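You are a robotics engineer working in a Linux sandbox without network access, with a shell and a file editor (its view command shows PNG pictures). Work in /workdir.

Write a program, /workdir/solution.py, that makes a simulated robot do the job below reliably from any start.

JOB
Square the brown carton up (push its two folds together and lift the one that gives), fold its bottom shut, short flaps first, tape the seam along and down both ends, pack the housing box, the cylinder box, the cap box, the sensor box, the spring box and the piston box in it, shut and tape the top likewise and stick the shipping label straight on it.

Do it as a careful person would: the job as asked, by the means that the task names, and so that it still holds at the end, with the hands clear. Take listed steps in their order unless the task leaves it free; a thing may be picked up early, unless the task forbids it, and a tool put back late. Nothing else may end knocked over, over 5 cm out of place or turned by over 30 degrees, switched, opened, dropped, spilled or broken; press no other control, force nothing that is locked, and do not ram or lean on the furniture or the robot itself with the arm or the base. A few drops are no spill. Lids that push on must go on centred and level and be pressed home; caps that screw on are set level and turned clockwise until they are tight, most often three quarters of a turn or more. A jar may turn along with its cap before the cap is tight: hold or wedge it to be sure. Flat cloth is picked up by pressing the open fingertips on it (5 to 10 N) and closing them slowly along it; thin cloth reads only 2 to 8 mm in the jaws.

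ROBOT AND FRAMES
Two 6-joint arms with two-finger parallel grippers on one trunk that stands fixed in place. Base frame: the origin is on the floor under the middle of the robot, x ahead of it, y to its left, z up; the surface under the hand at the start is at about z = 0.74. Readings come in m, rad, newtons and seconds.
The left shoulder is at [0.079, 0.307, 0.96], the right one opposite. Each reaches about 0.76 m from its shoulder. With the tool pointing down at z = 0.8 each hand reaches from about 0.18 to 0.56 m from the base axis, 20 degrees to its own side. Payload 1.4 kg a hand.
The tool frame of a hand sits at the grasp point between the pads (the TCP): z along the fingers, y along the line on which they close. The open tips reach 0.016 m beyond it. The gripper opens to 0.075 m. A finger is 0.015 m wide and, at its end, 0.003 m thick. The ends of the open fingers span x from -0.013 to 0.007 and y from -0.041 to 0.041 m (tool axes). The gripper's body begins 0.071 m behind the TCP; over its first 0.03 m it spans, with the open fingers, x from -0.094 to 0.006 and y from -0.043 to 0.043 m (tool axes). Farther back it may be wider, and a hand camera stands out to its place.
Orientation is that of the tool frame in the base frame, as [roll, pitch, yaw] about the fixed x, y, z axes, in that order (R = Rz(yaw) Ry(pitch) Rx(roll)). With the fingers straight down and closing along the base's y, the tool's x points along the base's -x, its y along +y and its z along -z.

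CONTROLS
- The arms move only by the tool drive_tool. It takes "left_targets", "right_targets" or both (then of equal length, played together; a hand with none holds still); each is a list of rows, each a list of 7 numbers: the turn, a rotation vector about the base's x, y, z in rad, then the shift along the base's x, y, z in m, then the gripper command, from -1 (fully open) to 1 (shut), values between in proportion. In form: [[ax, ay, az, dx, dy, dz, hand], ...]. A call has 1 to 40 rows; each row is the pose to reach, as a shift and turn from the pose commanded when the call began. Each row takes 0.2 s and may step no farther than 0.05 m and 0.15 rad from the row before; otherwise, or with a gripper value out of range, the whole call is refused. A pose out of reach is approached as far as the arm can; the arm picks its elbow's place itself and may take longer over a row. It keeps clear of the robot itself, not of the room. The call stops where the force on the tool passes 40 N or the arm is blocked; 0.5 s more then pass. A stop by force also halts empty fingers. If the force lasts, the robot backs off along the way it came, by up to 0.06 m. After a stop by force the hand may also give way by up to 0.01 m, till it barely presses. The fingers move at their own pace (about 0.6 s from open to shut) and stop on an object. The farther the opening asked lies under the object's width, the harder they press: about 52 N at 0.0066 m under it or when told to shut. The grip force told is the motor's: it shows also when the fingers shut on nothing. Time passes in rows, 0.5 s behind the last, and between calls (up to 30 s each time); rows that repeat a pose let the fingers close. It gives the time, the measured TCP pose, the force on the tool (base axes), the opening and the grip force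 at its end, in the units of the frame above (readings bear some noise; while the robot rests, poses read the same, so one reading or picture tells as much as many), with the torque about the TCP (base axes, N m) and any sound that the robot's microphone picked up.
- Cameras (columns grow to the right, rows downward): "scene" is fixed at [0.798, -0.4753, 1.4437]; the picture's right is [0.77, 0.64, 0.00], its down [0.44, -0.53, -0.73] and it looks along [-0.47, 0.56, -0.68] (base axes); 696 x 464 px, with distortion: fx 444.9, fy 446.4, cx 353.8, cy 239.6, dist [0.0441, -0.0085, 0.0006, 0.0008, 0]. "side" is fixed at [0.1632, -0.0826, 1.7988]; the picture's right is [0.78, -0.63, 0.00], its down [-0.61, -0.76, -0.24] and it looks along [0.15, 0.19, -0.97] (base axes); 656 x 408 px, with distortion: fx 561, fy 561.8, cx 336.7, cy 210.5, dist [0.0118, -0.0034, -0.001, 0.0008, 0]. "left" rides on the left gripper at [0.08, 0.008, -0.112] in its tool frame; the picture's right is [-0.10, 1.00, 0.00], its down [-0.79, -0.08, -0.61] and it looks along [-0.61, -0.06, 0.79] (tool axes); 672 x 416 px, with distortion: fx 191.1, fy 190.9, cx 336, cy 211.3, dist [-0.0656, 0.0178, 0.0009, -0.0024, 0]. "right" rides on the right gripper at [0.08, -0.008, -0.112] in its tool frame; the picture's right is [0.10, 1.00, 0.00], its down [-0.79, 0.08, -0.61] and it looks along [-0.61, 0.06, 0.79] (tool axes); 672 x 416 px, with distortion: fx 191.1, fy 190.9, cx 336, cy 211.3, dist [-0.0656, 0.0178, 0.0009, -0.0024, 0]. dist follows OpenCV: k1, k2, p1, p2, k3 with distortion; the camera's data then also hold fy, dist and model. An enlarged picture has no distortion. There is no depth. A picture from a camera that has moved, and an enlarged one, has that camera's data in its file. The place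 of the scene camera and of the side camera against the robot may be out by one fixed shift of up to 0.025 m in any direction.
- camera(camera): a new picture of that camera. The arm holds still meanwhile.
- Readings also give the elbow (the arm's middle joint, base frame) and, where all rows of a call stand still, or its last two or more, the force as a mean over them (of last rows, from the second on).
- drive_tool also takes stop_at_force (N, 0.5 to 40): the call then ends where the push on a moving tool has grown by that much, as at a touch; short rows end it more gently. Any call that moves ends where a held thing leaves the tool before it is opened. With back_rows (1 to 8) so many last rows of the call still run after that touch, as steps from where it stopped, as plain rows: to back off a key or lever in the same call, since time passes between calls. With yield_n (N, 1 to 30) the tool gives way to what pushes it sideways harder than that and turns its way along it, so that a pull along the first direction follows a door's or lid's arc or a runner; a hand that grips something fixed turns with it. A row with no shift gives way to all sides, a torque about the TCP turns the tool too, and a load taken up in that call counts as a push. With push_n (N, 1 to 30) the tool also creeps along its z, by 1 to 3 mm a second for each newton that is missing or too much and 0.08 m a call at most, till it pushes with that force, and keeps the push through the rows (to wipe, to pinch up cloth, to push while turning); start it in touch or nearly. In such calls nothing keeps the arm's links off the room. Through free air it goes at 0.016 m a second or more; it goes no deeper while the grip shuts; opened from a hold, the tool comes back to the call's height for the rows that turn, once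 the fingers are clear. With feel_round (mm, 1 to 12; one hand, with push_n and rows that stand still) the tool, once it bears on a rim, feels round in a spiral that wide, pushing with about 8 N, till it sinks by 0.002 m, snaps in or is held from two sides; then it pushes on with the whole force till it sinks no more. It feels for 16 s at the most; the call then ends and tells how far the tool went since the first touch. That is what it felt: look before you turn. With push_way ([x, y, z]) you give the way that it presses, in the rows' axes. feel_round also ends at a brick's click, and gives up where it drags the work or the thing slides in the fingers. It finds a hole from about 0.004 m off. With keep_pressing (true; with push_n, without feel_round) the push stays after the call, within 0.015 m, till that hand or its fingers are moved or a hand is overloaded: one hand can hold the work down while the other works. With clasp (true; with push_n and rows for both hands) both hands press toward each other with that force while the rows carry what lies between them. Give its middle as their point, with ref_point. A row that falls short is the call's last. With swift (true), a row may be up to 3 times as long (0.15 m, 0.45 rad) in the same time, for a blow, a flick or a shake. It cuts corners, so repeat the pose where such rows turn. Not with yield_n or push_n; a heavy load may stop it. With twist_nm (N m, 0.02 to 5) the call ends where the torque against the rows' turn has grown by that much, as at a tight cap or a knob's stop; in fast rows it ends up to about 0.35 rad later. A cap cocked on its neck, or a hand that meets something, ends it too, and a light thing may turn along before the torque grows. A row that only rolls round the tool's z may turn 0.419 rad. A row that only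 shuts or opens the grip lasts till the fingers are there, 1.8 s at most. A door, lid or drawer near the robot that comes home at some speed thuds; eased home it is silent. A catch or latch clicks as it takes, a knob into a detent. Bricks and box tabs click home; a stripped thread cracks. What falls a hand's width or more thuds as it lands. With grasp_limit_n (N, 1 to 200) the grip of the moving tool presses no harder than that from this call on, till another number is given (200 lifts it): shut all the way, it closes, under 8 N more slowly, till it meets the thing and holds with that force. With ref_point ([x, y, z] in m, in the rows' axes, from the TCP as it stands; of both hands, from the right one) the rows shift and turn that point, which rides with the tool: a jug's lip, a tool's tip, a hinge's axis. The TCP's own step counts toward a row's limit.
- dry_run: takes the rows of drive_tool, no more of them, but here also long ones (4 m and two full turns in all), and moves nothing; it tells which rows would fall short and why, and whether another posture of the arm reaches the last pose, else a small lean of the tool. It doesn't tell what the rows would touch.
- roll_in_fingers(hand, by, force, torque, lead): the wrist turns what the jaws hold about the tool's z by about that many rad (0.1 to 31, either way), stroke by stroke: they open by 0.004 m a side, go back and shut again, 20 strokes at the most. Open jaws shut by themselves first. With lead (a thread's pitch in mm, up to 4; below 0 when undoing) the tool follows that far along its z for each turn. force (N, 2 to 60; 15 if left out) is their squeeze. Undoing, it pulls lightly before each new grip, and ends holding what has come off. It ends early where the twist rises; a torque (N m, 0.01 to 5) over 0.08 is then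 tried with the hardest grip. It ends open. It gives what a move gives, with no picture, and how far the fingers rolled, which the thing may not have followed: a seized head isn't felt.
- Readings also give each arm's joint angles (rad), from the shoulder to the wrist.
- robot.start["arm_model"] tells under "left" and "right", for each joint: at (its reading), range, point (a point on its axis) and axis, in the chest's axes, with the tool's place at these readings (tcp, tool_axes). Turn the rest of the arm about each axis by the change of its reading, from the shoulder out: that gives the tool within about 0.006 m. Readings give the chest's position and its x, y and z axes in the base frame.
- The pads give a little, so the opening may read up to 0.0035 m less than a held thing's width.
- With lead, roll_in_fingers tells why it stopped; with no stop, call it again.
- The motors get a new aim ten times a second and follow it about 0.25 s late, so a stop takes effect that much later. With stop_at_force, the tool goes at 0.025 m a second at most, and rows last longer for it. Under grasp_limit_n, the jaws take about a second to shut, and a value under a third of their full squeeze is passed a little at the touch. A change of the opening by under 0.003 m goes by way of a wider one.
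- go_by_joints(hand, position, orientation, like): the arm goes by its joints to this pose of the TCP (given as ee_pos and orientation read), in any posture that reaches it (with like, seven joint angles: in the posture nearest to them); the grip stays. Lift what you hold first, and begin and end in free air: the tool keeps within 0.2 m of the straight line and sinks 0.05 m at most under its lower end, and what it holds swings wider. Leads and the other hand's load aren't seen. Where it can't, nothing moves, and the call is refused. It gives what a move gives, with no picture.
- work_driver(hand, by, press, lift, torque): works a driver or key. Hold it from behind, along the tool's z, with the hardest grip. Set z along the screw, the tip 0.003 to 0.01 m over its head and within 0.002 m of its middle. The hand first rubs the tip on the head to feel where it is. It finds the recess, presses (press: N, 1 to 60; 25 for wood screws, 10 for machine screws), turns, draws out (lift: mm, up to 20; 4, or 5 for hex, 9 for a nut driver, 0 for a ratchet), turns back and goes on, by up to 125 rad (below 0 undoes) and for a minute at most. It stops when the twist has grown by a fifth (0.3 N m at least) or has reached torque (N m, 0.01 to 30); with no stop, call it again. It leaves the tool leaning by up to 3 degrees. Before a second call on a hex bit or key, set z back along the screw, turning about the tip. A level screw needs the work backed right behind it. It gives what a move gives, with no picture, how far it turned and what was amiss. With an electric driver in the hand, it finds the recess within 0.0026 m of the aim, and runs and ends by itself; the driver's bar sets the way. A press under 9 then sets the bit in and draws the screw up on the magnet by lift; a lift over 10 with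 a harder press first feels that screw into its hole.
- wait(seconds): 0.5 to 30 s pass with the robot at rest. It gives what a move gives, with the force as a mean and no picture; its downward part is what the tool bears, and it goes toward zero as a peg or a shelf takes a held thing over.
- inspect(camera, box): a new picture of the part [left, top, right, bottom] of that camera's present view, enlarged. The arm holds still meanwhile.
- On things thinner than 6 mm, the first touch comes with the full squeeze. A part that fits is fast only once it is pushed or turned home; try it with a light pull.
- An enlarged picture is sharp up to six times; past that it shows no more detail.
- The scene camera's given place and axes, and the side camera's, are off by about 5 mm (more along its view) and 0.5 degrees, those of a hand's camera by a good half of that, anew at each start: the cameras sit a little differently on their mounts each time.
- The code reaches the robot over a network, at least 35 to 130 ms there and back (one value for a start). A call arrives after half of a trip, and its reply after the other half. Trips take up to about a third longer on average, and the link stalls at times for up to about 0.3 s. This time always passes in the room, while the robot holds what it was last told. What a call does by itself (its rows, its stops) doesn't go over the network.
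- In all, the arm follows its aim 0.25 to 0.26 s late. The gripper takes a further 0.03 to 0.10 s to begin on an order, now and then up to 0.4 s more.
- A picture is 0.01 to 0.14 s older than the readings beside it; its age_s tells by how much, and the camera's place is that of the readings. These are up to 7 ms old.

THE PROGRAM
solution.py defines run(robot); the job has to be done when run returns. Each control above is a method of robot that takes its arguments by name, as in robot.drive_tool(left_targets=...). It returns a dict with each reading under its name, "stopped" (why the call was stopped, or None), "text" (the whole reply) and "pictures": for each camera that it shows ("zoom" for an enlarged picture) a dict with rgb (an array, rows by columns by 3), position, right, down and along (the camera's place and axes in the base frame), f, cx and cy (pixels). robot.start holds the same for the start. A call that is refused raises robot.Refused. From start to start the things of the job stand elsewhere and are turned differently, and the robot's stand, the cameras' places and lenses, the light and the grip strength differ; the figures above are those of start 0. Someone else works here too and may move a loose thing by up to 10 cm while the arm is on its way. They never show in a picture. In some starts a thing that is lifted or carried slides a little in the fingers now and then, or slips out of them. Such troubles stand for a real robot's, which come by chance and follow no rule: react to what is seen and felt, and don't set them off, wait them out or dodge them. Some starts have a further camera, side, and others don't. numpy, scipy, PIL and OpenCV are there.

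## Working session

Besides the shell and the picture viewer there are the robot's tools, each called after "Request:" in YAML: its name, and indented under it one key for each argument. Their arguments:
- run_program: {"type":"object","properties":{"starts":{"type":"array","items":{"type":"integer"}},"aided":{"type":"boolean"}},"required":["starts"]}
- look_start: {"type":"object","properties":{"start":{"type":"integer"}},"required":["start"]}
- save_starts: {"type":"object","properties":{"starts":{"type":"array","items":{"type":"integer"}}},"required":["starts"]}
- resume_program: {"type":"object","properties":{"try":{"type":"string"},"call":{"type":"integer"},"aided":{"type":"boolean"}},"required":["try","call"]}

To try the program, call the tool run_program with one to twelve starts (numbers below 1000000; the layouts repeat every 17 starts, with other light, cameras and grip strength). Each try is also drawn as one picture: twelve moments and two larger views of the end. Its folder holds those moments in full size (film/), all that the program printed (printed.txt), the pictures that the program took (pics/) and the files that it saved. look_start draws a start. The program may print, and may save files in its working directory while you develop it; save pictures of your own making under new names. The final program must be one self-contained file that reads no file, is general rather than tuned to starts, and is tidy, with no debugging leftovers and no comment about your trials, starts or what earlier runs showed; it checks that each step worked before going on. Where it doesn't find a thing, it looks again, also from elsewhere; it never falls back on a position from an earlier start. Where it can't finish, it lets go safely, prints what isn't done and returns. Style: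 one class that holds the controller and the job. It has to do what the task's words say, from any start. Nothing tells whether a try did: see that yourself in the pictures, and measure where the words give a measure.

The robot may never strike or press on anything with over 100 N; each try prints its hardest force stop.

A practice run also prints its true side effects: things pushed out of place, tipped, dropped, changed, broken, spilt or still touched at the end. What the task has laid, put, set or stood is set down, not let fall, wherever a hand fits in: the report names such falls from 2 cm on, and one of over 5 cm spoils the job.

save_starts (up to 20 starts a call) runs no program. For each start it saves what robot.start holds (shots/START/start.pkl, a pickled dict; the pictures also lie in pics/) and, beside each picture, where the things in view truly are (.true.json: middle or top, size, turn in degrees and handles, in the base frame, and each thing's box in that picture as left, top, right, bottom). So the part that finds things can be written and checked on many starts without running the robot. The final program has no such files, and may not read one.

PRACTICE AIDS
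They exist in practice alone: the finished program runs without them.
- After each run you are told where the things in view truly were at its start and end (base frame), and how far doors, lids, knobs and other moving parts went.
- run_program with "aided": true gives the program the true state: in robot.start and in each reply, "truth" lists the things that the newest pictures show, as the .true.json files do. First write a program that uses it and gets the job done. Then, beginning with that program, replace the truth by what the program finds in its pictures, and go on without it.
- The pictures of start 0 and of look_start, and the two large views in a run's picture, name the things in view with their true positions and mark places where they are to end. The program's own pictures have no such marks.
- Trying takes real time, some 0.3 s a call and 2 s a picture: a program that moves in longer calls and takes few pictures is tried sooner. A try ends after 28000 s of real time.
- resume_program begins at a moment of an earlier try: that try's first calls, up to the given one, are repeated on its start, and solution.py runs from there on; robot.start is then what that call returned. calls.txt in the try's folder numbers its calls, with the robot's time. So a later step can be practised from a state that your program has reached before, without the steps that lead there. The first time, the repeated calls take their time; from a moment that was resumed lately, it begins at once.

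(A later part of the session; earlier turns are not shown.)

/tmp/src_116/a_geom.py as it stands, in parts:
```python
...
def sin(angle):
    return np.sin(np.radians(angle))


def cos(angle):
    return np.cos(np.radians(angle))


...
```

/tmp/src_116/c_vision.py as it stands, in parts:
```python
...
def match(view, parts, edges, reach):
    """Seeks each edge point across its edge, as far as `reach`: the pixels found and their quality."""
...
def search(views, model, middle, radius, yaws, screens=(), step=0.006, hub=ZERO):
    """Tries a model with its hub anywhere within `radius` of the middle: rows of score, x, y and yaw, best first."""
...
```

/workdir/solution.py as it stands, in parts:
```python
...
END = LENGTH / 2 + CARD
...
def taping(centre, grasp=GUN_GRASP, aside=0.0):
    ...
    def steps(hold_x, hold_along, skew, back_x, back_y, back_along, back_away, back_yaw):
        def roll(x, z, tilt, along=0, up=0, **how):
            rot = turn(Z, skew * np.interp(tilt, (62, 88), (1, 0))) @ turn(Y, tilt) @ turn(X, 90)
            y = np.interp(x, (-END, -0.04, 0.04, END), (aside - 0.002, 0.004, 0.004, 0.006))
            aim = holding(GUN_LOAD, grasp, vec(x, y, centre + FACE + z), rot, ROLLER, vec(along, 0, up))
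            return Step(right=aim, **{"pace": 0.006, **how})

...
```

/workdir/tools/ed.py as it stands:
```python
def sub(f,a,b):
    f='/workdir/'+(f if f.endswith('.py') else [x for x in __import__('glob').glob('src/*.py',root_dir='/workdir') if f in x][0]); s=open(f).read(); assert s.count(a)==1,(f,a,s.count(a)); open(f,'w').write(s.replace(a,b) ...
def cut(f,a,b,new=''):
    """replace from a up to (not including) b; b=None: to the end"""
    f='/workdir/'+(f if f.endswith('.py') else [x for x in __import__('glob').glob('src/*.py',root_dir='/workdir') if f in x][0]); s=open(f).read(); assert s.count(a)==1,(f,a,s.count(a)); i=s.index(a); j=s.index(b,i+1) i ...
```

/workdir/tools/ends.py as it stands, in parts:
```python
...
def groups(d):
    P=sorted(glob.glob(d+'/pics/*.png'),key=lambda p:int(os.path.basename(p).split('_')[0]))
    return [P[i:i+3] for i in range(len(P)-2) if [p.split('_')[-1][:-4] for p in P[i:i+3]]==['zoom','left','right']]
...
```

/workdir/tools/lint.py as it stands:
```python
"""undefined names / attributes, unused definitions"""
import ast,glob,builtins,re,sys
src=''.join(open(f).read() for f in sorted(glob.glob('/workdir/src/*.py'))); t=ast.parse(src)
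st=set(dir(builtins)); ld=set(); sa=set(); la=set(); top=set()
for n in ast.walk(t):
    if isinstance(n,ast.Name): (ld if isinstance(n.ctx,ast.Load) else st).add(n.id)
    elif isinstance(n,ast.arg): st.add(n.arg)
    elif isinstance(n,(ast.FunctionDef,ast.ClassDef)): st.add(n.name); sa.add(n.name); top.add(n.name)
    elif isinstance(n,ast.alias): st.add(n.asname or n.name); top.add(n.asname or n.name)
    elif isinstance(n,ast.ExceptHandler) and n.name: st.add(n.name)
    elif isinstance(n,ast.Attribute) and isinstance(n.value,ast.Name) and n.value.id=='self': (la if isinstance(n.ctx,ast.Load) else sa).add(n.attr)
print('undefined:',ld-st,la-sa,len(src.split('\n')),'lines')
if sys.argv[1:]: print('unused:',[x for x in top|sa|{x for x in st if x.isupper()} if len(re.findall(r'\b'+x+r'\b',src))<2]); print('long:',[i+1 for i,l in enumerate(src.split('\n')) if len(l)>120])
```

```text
truly, at the start (base frame, m): brown carton middle [0.46, -0.055, 0.742], turned -90.0 degrees; housing box middle [0.509, 0.373, 0.763], turned -70.0 degrees; brown carton inside top [0.42, -0.055, 0.818], turned -90.0 degrees; cylinder box middle [0.55, 0.25, 0.765], turned -75.0 degrees; cap box middle [0.433, 0.348, 0.766], turned -73.0 degrees; sensor box middle [0.474, 0.225, 0.761], turned -69.0 degrees; spring box middle [0.364, 0.325, 0.762], turned -68.0 degrees; piston box middle [0.405, 0.202, 0.763], turned -74.0 degrees; shipping label middle [0.589, -0.425, 0.815], turned -90.0 degrees; order board middle [0.45, 0.282, 0.744], turned -72.0 degrees; brown carton front bottom flap middle [0.376, -0.055, 0.742], turned to 0.0 degrees (shut 90.0, open 0.0); brown carton left bottom flap middle [0.38, -0.02, 0.748], turned to 0.0 degrees (shut 90.0, open 0.0); brown carton back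 bottom flap middle [0.376, -0.205, 0.751], turned to 0.0 degrees (shut 90.0, open 0.0); brown carton right bottom flap middle [0.38, -0.24, 0.744], turned to -0.0 degrees (shut 90.0, open 0.0); brown carton left wall middle [0.46, -0.02, 0.748], turned to 2.0 degrees (shut 90.0, open 0.0); brown carton back wall middle [0.46, -0.205, 0.751], turned to 178.0 degrees (shut 90.0, open 0.0)
truly, at the end (base frame, m): brown carton middle [0.498, -0.018, 0.787], turned -42.0 degrees; housing box middle [0.51, -0.091, 0.762], turned 133.0 degrees; brown carton inside top [0.447, -0.075, 0.748], turned -42.0 degrees; cylinder box middle [0.47, -0.136, 0.764], turned -38.0 degrees; cap box middle [0.402, -0.075, 0.765], turned -44.0 degrees; sensor box middle [0.442, -0.032, 0.76], turned -42.0 degrees; spring box middle [0.43, -0.106, 0.796], turned -40.0 degrees; piston box middle [0.466, -0.056, 0.79], turned -42.0 degrees; shipping label middle [0.423, -0.104, 0.835], turned -132.0 degrees; red tape gun middle [0.4, -0.503, 0.769], turned -86.0 degrees; order board middle [0.45, 0.282, 0.744], turned -72.0 degrees; brown carton back wall middle [0.399, -0.135, 0.787], turned to 91.7 degrees (shut 90.0, open 0.0); brown carton back top flap middle [0.424, -0.107, 0.833], turned to 90.1 degrees (shut 90.0, open 0.0); brown carton right top flap middle [0.503, -0.126, 0.829], turned to 89.9 degrees (shut 90.0, open 0.0); brown carton back bottom flap middle [0.424, -0.107, 0.742], turned to 90.0 degrees (shut 90.0, open 0.0); brown carton left top flap middle [0.394, -0.027, 0.829], turned to 89.9 degrees (shut 90.0, open 0.0)
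truly, parts that move: brown carton front bottom flap turns from 90 (shut) to 0 (open) degrees: 0 at the start, -1.3 to 90.9 on the way, 90 at the end; brown carton left bottom flap turns from 90 (shut) to 0 (open) degrees: 0 at the start, 0 to 170.8 on the way, 89.7 at the end; brown carton back bottom flap turns from 90 (shut) to 0 (open) degrees: 0 at the start, -1.5 to 90.6 on the way, 90 at the end; brown carton right bottom flap turns from 90 (shut) to 0 (open) degrees: -0 at the start, -0 to 172 on the way, 89.7 at the end; brown carton left wall turns from 90 (shut) to 0 (open) degrees: 2 at the start, 2 to 90.7 on the way, 88.3 at the end; brown carton back wall turns from 90 (shut) to 0 (open) degrees: 178 at the start, 51 to 178 on the way, 91.7 at the end; brown carton left top flap turns from 90 (shut) to 0 (open) degrees: 0 at the start, 0 to 110.3 on the way, 89.9 at the end; brown carton front top flap turns from 90 (shut) to 0 (open) degrees: 0 at the start, -0.3 to 90.3 on the way, 90.2 at the end

start 233: the program ran to its end; ended at 1383 s after 433 calls; force stops 0; side effects: none; picture: runs/116_start233/film.png
truly, at the start (base frame, m): housing box middle [0.339, 0.531, 0.763], turned 7.0 degrees; brown carton inside top [0.356, 0.183, 0.818], turned -81.0 degrees; cylinder box middle [0.469, 0.542, 0.765], turned 2.0 degrees; cap box middle [0.346, 0.451, 0.766], turned 4.0 degrees; sensor box middle [0.475, 0.462, 0.761], turned 8.0 degrees; spring box middle [0.352, 0.379, 0.762], turned 9.0 degrees; piston box middle [0.481, 0.389, 0.763], turned 3.0 degrees; shipping label middle [0.57, -0.298, 0.815], turned -93.0 degrees; brown carton back bottom flap middle [0.336, 0.028, 0.751], turned to 0.0 degrees (shut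 90.0, open 0.0); brown carton back wall middle [0.418, 0.041, 0.751], turned to 178.0 degrees (shut 90.0, open 0.0); brown carton front bottom flap middle [0.313, 0.176, 0.742], turned to 0.0 degrees (shut 90.0, open 0.0); brown carton left bottom flap middle [0.311, 0.212, 0.748], turned to 0.0 degrees (shut 90.0, open 0.0); brown carton back top flap middle [0.501, 0.054, 0.751], turned to 0.0 degrees (shut 90.0, open 0.0); brown carton left wall middle [0.39, 0.224, 0.748], turned to 2.0 degrees (shut 90.0, open 0.0); order board middle [0.414, 0.452, 0.744], turned 5.0 degrees; brown carton front top flap middle [0.478, 0.202, 0.742], turned to 0.0 degrees (shut 90.0, open 0.0)
truly, at the end (base frame, m): brown carton middle [0.471, 0.057, 0.787], turned -36.0 degrees; housing box middle [0.493, -0.015, 0.762], turned -42.0 degrees; brown carton inside top [0.426, -0.005, 0.748], turned -36.0 degrees; cylinder box middle [0.452, -0.064, 0.764], turned -31.0 degrees; cap box middle [0.373, -0.007, 0.765], turned -41.0 degrees; sensor box middle [0.414, 0.038, 0.76], turned -36.0 degrees; piston box middle [0.443, 0.019, 0.79], turned -39.0 degrees; shipping label middle [0.406, -0.035, 0.835], turned -126.0 degrees; red tape gun middle [0.41, -0.366, 0.769], turned -91.0 degrees; order board middle [0.414, 0.452, 0.744], turned 5.0 degrees; brown carton left wall middle [0.337, 0.059, 0.787], turned to 87.9 degrees (shut 90.0, open 0.0); brown carton back wall middle [0.385, -0.071, 0.787], turned to 92.1 degrees (shut 90.0, open 0.0); brown carton left top flap middle [0.369, 0.037, 0.829], turned to 89.9 degrees (shut 90.0, open 0.0); brown carton back top flap middle [0.408, -0.04, 0.833], turned to 90.1 degrees (shut 90.0, open 0.0); label feeder middle [0.596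, -0.299, 0.777], turned -93.0 degrees; brown carton front top flap middle [0.449, 0.026, 0.833], turned to 90.2 degrees (shut 90.0, open 0.0)
truly, parts that move: brown carton back bottom flap turns from 90 (shut) to 0 (open) degrees: 0 at the start, -2.3 to 90.6 on the way, 90 at the end; brown carton back wall turns from 90 (shut) to 0 (open) degrees: 178 at the start, 57.3 to 178 on the way, 92.1 at the end; brown carton front bottom flap turns from 90 (shut) to 0 (open) degrees: 0 at the start, 0 to 90.8 on the way, 90 at the end; brown carton left bottom flap turns from 90 (shut) to 0 (open) degrees: 0 at the start, -0.5 to 171.8 on the way, 89.7 at the end; brown carton back top flap turns from 90 (shut) to 0 (open) degrees: 0 at the start, -4.9 to 90.3 on the way, 90.1 at the end; brown carton left wall turns from 90 (shut) to 0 (open) degrees: 2 at the start, 2 to 122.7 on the way, 87.9 at the end; brown carton front top flap turns from 90 (shut) to 0 (open) degrees: 0 at the start, -1.5 to 90.3 on the way, 90.2 at the end; brown carton left top flap turns from 90 (shut) to 0 (open) degrees: 0 at the start, -1.4 to 121.2 on the way, 89.9 at the end
```

```bash
cd /workdir; cat src/*.py > solution.py; grep -E "FAIL|END|STOPPED" runs/116_start*/log.txt | cut -c10-230; grep "   tape" runs/116_start*/log.txt | cut -c15-120
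```

```text
start210/log.txt:FAIL seal-bottom RuntimeError('the tape has a gap') seal:2190
start210/log.txt:FAIL seal-bottom RuntimeError('the right hand does not hold what it should') seal:2184 take:2109 move:1449 check:1459
start210/log.txt:FAIL pack-spring RuntimeError('stopped in row 7 (left hand): the held thing left the tool; the commanded pose is now the measured one') pack:2265 take:2109 move:1445 drive:46
start210/log.txt:END []
start211/log.txt:FAIL seal-bottom RuntimeError('the tape has a gap') seal:2190
start211/log.txt:END []
start226/log.txt:FAIL pack-housing RuntimeError('the left hand does not hold what it should') pack:2265 take:2109 move:1449 check:1459
start226/log.txt:END []
start227/log.txt:END []
start228/log.txt:END []
start229/log.txt:END []
start230/log.txt:FAIL seal-bottom RuntimeError('something holds the right hand back') seal:2187 tape:2216 move:1447 settle:1472
start230/log.txt:END []
start231/log.txt:END []
start232/log.txt:END []
start233/log.txt:END []
start234/log.txt:FAIL pack-sensor RuntimeError('stopped in row 11 (left hand): the held thing left the tool; the commanded pose is now the measured one') pack:2266 approach:1943 travel:1590 move:1445
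start234/log.txt:FAIL pack-sensor RuntimeError('the sensor is not where it was') pack:2265 take:2091
start234/log.txt:FAIL pack-sensor RuntimeError('the sensor on edge is not where it was') pack:2260 take:2091
start234/log.txt:END []
210/log.txt:   tape [53 57 62 62 68 67 63 58 47 46 46] min-1
210/log.txt:   tape [48 51 54 69 66 63 62 60 47 44 46] min44
210/log.txt:   tape [28 30 29 66 64 65 61 58 31 29 nan] min28
211/log.txt:   tape [52 56 57 0 0 60 59 57 nan nan nan] min-1
211/log.txt:   tape [53 56 60 65 65 61 58 60 nan nan nan] min53
211/log.txt:   tape [34 37 37 66 63 56 56 62 nan nan nan] min34
226/log.txt:   tape [52 55 58 68 57 52 54 55 nan nan nan] min52
226/log.txt:   tape [44 50 54 58 63 54 53 57 nan nan nan] min44
227/log.txt:   tape [46 48 52 60 59 56 57 59 nan nan nan] min46
227/log.txt:   tape [35 35 38 54 62 56 53 57 nan nan nan] min35
228/log.txt:   tape [52 54 54 59 52 53 55 59 64 63 61] min51
228/log.txt:   tape [41 46 48 55 58 57 57 58 59 58 58] min41
229/log.txt:   tape [46 46 48 60 62 64 62 55 50 50 48] min46
229/log.txt:   tape [35 34 38 61 59 52 57 61 nan nan nan] min34
230/log.txt:   tape [47 48 48 61 64 53 56 60 17 16 nan] min16
230/log.txt:   tape [32 34 37 55 60 56 57 60 nan nan nan] min32
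231/log.txt:   tape [62 63 64 61 59 62 58 54 36 31 31] min31
231/log.txt:   tape [47 49 51 60 60 58 54 57 nan nan nan] min47
232/log.txt:   tape [58 58 64 70 70 71 72 74 51 51 51] min51
232/log.txt:   tape [23 30 39 66 68 69 68 68 43 43 45] min23
233/log.txt:   tape [41 45 52 54 62 52 54 58 nan nan nan] min41
233/log.txt:   tape [27 28 33 57 62 58 52 58 nan nan nan] min27
234/log.txt:   tape [39 44 52 62 60 53 56 62 nan nan nan] min39
234/log.txt:   tape [15 15 16 51 62 61 54 58 nan nan nan] min15
```

```bash
cd /workdir; cat > /tmp/w/t1.py <<'E'
import cv2,numpy as np,glob,re
o=[]
for f in sorted(glob.glob('runs/116_start*/tape*.png'),key=lambda f:[int(x) for x in re.findall(r'\d+',f)]):
    im=cv2.imread(f); cv2.putText(im,f[14:17]+' '+f[22:-4],(3,16),0,.5,(255,255,255),1); o.append(np.pad(im,((0,3),(0,3),(0,0))))
o+=[o[0]*0]*(-len(o)%3)
cv2.imwrite('v/a.png',np.vstack([np.hstack(o[i:i+3]) for i in range(0,len(o),3)]))
E
python3 /tmp/w/t1.py; grep -c "has a gap" runs/1{04,10,12}_start*/log.txt | grep -v ":0"; grep -h -B12 "FAIL seal-bottom" runs/116_start230/log.txt | cut -c1-200; grep -h "heard" runs/116_start21[01]/log.txt | grep " tape" | cut -c1-220
```

```text
runs/104_start208/log.txt:1
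runs/110_start219/log.txt:1
runs/112_start211/log.txt:4
runs/112_start217/log.txt:1
   grasp [0 1 -3] [0 3 1]
   plan taping. m1  4s
#149 tape Re[-4 1 -1] op21.6 Le[5 20 -3]F[-1 1 19] op51.1 gun[522 -233 997 -93 89]
#150 tape RF[-4 0 -6] op21.6 gun[525 -234 998 -84 89]
#151 tape Re[-12 6 -2]F[3 -5 -5] op21.6 Le[17 17 -3]F[2 2 17] op51.1 carton[326 -153 861 -46 90] gun[508 -223 1030 -86 89] !! heard: rip
#152 tape Re[-13 5 -4]F[2 -5 -6] op21.6 gun[510 -222 1031 -101 88]
#153 tape Re[-14 4 -4]F[1 -4 -6] op21.6  !! heard: rip
#154 tape Re[-5 5 2]F[5 -1 -1] op21.6 Le[16 17 -3]F[3 2 15] op51.1 gun[510 -220 1043 -67 89]
#155 tape Re[-11 -30 -30]F[0 -2 -6] op21.6 gun[492 -227 1032 -105 84]
#156 tape Re[3 -27 -14] op21.6 gun[494 -219 1050 -79 87]
#157 tape Re[11 -21 -5]F[7 -2 5] op21.6 gun[493 -210 1060 -64 88]
#158 tape Re[33 -60 -5]F[9 -4 2] op21.6 Le[11 15 -4]F[1 0 18] op51.1 carton[319 -157 861 -48 90] gun[457 -183 1066 -61 88]
FAIL seal-bottom RuntimeError('something holds the right hand back') seal:2187 tape:2216 move:1447 settle:1472
#163 tape Re[-11 9 -1]F[2 -5 -5] op21.9 Le[13 17 -6]F[3 3 17] carton[327 -164 861 -50 90] lbf=102 gun[500 -246 1031 -118 87] kbf=85 !! heard: rip, rip
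#167 tape Re[-6 0 0] op21.9 carton[324 -165 860 -50 90] gun[484 -230 1063 -105 87] kbf=90 !! heard: rip
#168 tape Re[3 -8 -2]F[3 -1 7] op21.9 Le[10 16 -7]F[4 0 15] gun[432 -164 1069 -61 87] !! heard: rip, rip, rip
#171 tape Re[3 -9 0]F[2 -1 8] op21.9 Le[0 5 -3]F[0 0 16] carton[330 -161 861 -50 90] gun[411 -134 1070 -58 87] lbf=100 !! heard: rip
#172 tape Re[0 -13 -3] op21.9 LF[8 -2 0] gun[296 -13 1054 -52 86] !! heard: rip, rip, rip, rip
#173 tape Re[-1 5 -3]F[-4 4 -2] op21.9 Le[1 4 -4]F[0 0 16] gun[257 37 1023 -48 89] !! heard: snap, rip, rip
#175 tape RF[0 -3 -6] op21.9 Le[3 1 -4]F[0 0 15] carton[334 -165 861 -48 90] lbf=98 gun[279 15 1091 -51 88] !! heard: rip, snap
#237 tape Re[-7 2 -1]F[0 -6 -8] op21.6 Le[-16 20 -7]F[-3 6 21] gun[510 -240 1034 -77 89] !! heard: rip, rip
#241 tape Re[-8 1 -1]F[1 -1 4] op21.6 gun[491 -219 1063 -89 89] !! heard: rip
#242 tape Re[3 -9 -3] op21.6 Le[-16 20 -7]F[-2 3 23] gun[436 -158 1070 -53 89] !! heard: rip, rip, rip
#245 tape Re[3 -10 -1]F[2 -1 6] op21.6 Le[-1 5 -3]F[1 1 17] gun[422 -136 1070 -54 89] !! heard: rip
#246 tape Re[0 -7 -3]F[1 -2 5] op21.6 Le[2 3 -6]F[-4 1 0] gun[297 -8 1056 -53 89] !! heard: rip, rip, rip, rip, rip, rip
#247 tape Re[0 -3 -2]F[-2 5 -3] op21.6 Le[0 5 -3]F[1 2 17] gun[257 33 1023 -52 89] !! heard: rip
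#249 tape RF[1 -5 -8] op21.6 Le[0 3 -3]F[0 2 15] gun[273 13 1091 -51 90] !! heard: rip, rip, snap
#488 tape Re[-9 9 -1]F[5 -4 -7] op21.7 Le[-2 0 -7]F[0 0 13] carton[478 9 787 -40 90] gun[566 -158 958 -85 88] !! heard: rip, snap, rip, rip
#491 tape Re[-8 1 0] op21.7 gun[545 -145 989 -97 88] !! heard: rip
#492 tape Re[6 -7 -1]F[3 0 5] op21.7 Le[-3 0 -8]F[3 -2 15] gun[484 -91 996 -45 89] !! heard: rip, rip, rip
#496 tape Re[5 -8 0]F[2 0 5] op21.7 Le[-4 6 -4]F[-1 1 16] gun[451 -63 997 -43 89] !! heard: rip
#497 tape Re[2 -11 -2]F[0 -2 5] op21.7 LF[4 0 -2] gun[322 31 981 -39 88] !! heard: rip, rip, rip, rip
#498 tape Re[-2 3 -4] op21.7 Le[-2 5 -5]F[0 2 18] gun[276 74 948 -36 89] !! heard: rip, rip
#501 tape Re[-1 4 3]F[0 0 -6] op21.7 Le[-2 5 -5]F[2 3 15] gun[301 59 977 -37 89] !! heard: rip, rip, snap, rip, snap
#149 tape Re[-7 10 0]F[4 -5 -2] op21.7 Le[10 13 -8]F[2 2 16] carton[344 -166 861 -48 90] gun[520 -243 1031 -112 87] !! heard: rip, rip
#151 tape Re[-4 1 3]F[3 -1 8] op21.7 gun[504 -227 1066 -99 88] !! heard: rip
#152 tape Re[-1 -11 -2]F[2 -2 6] op21.7 Le[5 10 -9]F[4 0 14] carton[340 -170 860 -48 89] gun[445 -168 1069 -68 86] kbf=90 !! heard: rip, rip, rip
#157 tape Re[1 -14 -1] op21.7 Le[-3 4 0]F[0 1 17] gun[320 -21 1056 -57 86] lbf=97 !! heard: rip, rip, rip
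#158 tape Re[-2 0 -5]F[-2 3 -4] op21.7 Le[0 1 6]F[0 2 19] gun[278 39 1022 -53 89] !! heard: snap, rip
#160 tape Re[0 4 1]F[1 -5 -8] op21.7 Le[4 -1 4]F[0 1 19] carton[360 -171 861 -45 90] gun[294 16 1076 -56 88] !! heard: rip, snap
#200 tape Re[-5 6 2]F[2 -4 -8] op22.0 Le[-19 19 -10]F[-5 6 22] gun[540 -229 1034 -93 88] !! heard: rip, rip
#202 tape Re[-7 0 2]F[6 -2 7] op22.0 gun[519 -213 1064 -95 88] !! heard: rip
#203 tape Re[2 -9 0]F[2 0 8] op22.0 Le[-21 19 -11]F[-2 4 22] gun[460 -157 1070 -57 88] !! heard: rip, rip, rip
#208 tape Re[1 -12 -1]F[0 -2 4] op22.0 Le[-4 4 -5]F[1 2 9] gun[316 -14 1054 -55 87] lbf=95 !! heard: rip, rip, rip, rip, rip, rip
#209 tape Re[-2 -3 -5]F[-5 8 -2] op22.0 Le[-2 4 -3]F[1 2 17] gun[277 34 1021 -52 89] !! heard: rip
#211 tape Re[-1 3 -1]F[2 -6 -10] op22.0 LF[-1 0 15] carton[359 -171 861 -44 90] gun[291 10 1073 -54 88] !! heard: rip, rip, snap
#436 tape Re[-5 15 3]F[4 -4 -7] op21.9 Le[-8 -2 -9]F[-1 -2 15] carton[501 -37 787 -45 90] gun[574 -211 959 -99 88] !! heard: rip, rip, snap, rip, rip
#441 tape RF[-6 -1 -1] op21.9 gun[556 -200 989 -92 88] !! heard: rip
#442 tape Re[4 -8 0]F[2 0 6] op21.9 Le[-9 -2 -9]F[0 -2 15] gun[499 -140 996 -57 87] !! heard: rip
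#443 tape Re[4 -11 0]F[2 0 6] op21.9 gun[495 -135 996 -58 87] !! heard: rip
#447 tape Re[1 -12 -1]F[2 0 5] op21.9 Le[-3 5 -4]F[-8 3 13] gun[351 0 981 -47 87] !! heard: rip, rip, rip, rip, rip, rip
#448 tape Re[-3 4 -5]F[-3 -3 -5] op21.9 Le[-4 4 -3]F[1 2 17] gun[309 49 947 -43 89] !! heard: rip, rip
#450 tape Re[-1 4 2]F[1 -1 -6] op21.9 Le[-1 1 -3]F[0 1 16] carton[505 -38 787 -44 90] gun[332 30 943 -47 88] !! heard: rip, snap, rip, snap
```

View /workdir/v/a.png

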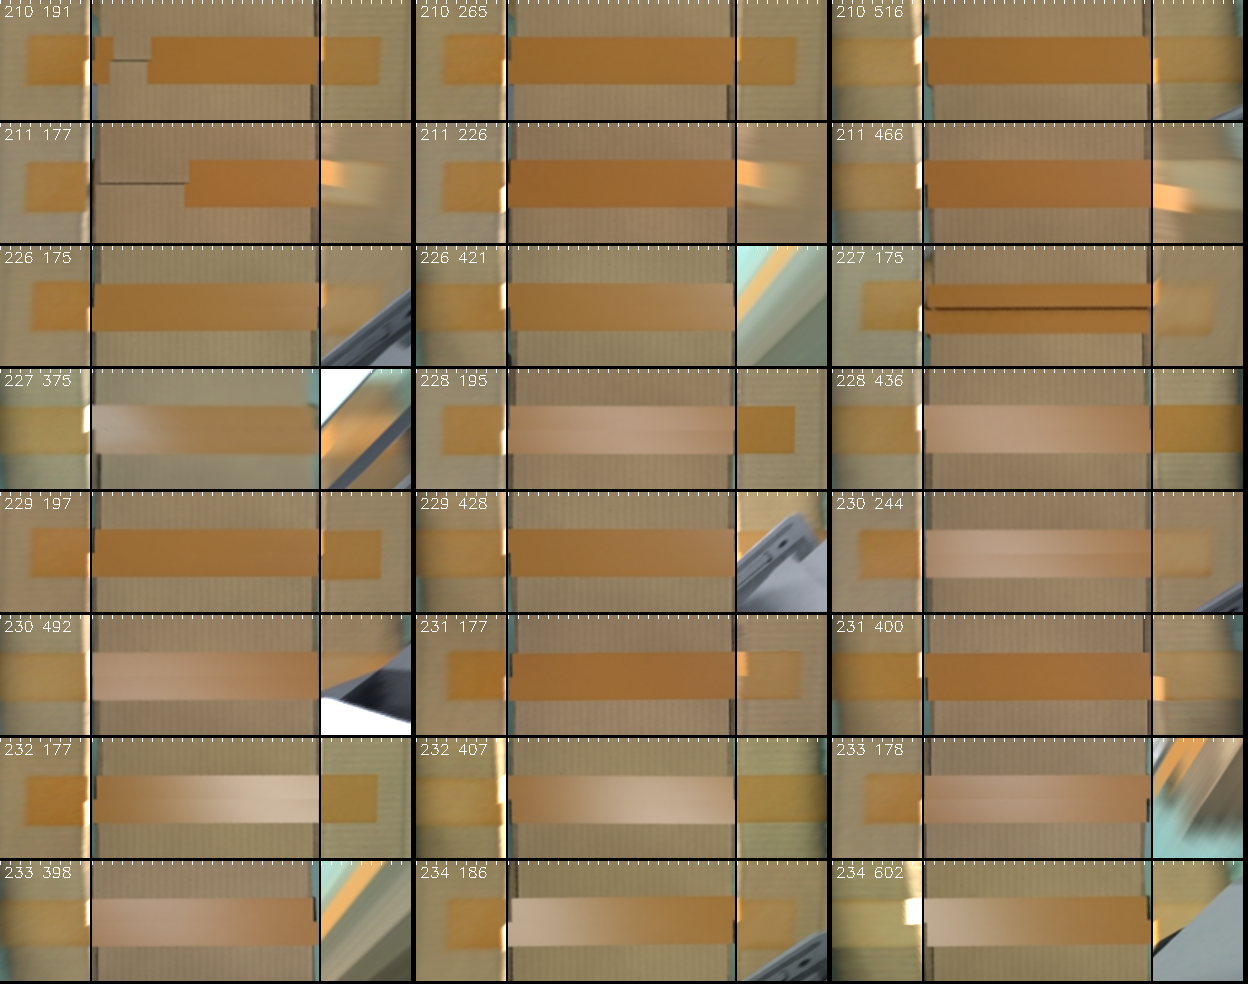

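```bash
cd /workdir; cat tools/latstat.py | head -30; cat > /tmp/w/t2.py <<'E'
import re,glob,numpy as np
rows=[]
for f in sorted(glob.glob('runs/1[01][0246]_start*/log.txt')):
    if int(f[5:8])<104: continue
    yaw=-45; L=open(f).read().split('\n'); seq=[]; top=False
    for l in L:
        m=re.search(r'fit\d\w? \S+ \[\S+ \S+ (\S+)\]',l)
        if m: yaw=float(m.group(1))
        if '=== turn_upright' in l: top=True
        if re.match(r'#\d+ tape ',l):
            m=re.search(r' Re\[(\S+) (\S+) (\S+)\]',l); e=np.array(m.groups(),float) if m else np.zeros(3)
            g=re.search(r'gun\[(\S+) (\S+) (\S+) ',l)
            seq.append((e[:2]@[-np.sin(np.radians(yaw)),np.cos(np.radians(yaw))],np.array(g.groups(),float) if g else None))
        elif seq and not l.startswith('   '):
            G=[(i,g) for i,(_,g) in enumerate(seq) if g is not None]
            if len(G)>5:
                k=np.argmax([np.linalg.norm((b[1]-a[1])[:2]) for a,b in zip(G[1:],G[2:])]); i=G[k+2][0]; rows.append((f[5:8],f[14:17],top,seq[i][0]))
            seq=[]
for t in(False,True):
    v=np.array([r[3] for r in rows if r[2]==t]); print('top' if t else 'bottom',len(v),np.percentile(v,[0,10,50,90,100]).round(0))
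E
python3 /tmp/w/t2.py; for r in 104_start208 110_start219 112_start217; do grep -m1 -B1 "has a gap" runs/$r/log.txt | head -1; done
```

```text
import sys; sys.path.insert(0,'/workdir/tools')
from gunlat import *
from multiprocessing import Pool
def one(run):
    try:
        N={n:len(a.get('right_targets') or a.get('left_targets') or []) for n,c,a,r in raw(run)}; O=[]
        for d,t in tapings(run):
            R=t['rows']; far=[i for i,r in enumerate(R) if r[1][0]<-.115 and N[r[0]]>3]
            near=[r[1][1] for r in R if .118<r[1][0]<.13]; mid=[r[1][1] for r in R if -.1<r[1][0]<.11]
            if len(far)<3 or not near: continue
            i,j=far[1],far[2]; top=t['T']['brown carton']['centre'][2]<.82
            O.append((run,top,np.array([near[0],near[-1],mid[0],mid[-2],mid[-1],R[i-1][1][1],R[i][1][1],R[j-1][1][1],R[i-1][1][2],R[i][1][2],R[j-1][1][2]])*1e3))
        return O
    except Exception as e: return []
runs=[os.path.basename(os.path.dirname(f)) for p in('097','100','101','104','110','112') for f in sorted(glob.glob(f'/workdir/runs/{p}_*/state_tuck_bottom.pkl'))]
O=sum(Pool(2).map(one,runs),[]); pickle.dump(O,open('/tmp/latstat.pkl','wb'))
print('      near0 near1 mid0 mid1 mid2 | far free push settled | z free push settled')
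for top in (0,1):
    A=np.array([o[2] for o in O if o[1]==top]); print(top,len(A))
    for q in (0,5,25,50,75,95,100): print(q,np.percentile(A,q,axis=0).round().astype(int))
for o in O:
    if o[2][9]<-20 or np.abs(o[2][:8]).max()>15: print(o[0],o[1],o[2].round().astype(int))
bottom 50 [-17.  -9.  -5.   0.   4.]
top 37 [-10.  -8.  -4.   0.   3.]
   tape [41 44 47 63 55 53 58 -1 nan nan nan] min-1
   tape [1 -1 -1 0 -1 21 56 56 51 51 50] min-1
   tape [7 8 14 67 68 72 66 69 nan nan nan] min7
```

```bash
cd /workdir; cat > /tmp/w/e4.py <<'E'
import sys; sys.path.insert(0,'/workdir/tools')
from ed import *
sub('e_moves','y = np.interp(x, (-END, -0.04, 0.04, END), (aside - 0.002, 0.004, 0.004, 0.006))','y = 0.005 if x > -END else aside - 0.001')
E
python3 /tmp/w/e4.py; python3 tools/lint.py x; cat src/*.py > solution.py; cp solution.py /tmp/solution_117.py; rm -rf /tmp/src_117; cp -r src /tmp/src_117; python3 -c "import runpy; print(runpy.run_path('solution.py')['run'])"; grep -n -E "open\(|pickle|imwrite|import |print\(" solution.py
```

```text
undefined: set() {'lying', 'upper', 'corner', 'site', 'lower'} 2396 lines
unused: ['__init__']
long: []
<function run at 0x7f2503438a40>
6:import re
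7:from collections import Counter, namedtuple
8:from functools import lru_cache, partial
9:from itertools import islice, product
10:from typing import NamedTuple
12:import cv2
13:import numpy as np
14:from scipy import optimize
15:from scipy.spatial.distance import cdist
16:from scipy.spatial.transform import Rotation
651:def footprint(parts, margin=0.0):
1857:            region &= footprint(board_parts(*self.places["board"])) == (name in BOXES)
1858:        return region & ~footprint(self.obstacles([name, "board"])[1:])
1866:        top = cv2.morphologyEx(bare | footprint(self.obstacles()[1:], 0.01), cv2.MORPH_CLOSE, square(13))
1872:        round_gun = footprint(self.obstacles(set(THINGS) - {"gun"})[1:], 0.04)
2373:            print("Trouble:", trouble)
2391:            print("Not done:", ", ".join(words for words, _ in self.undone()))
```

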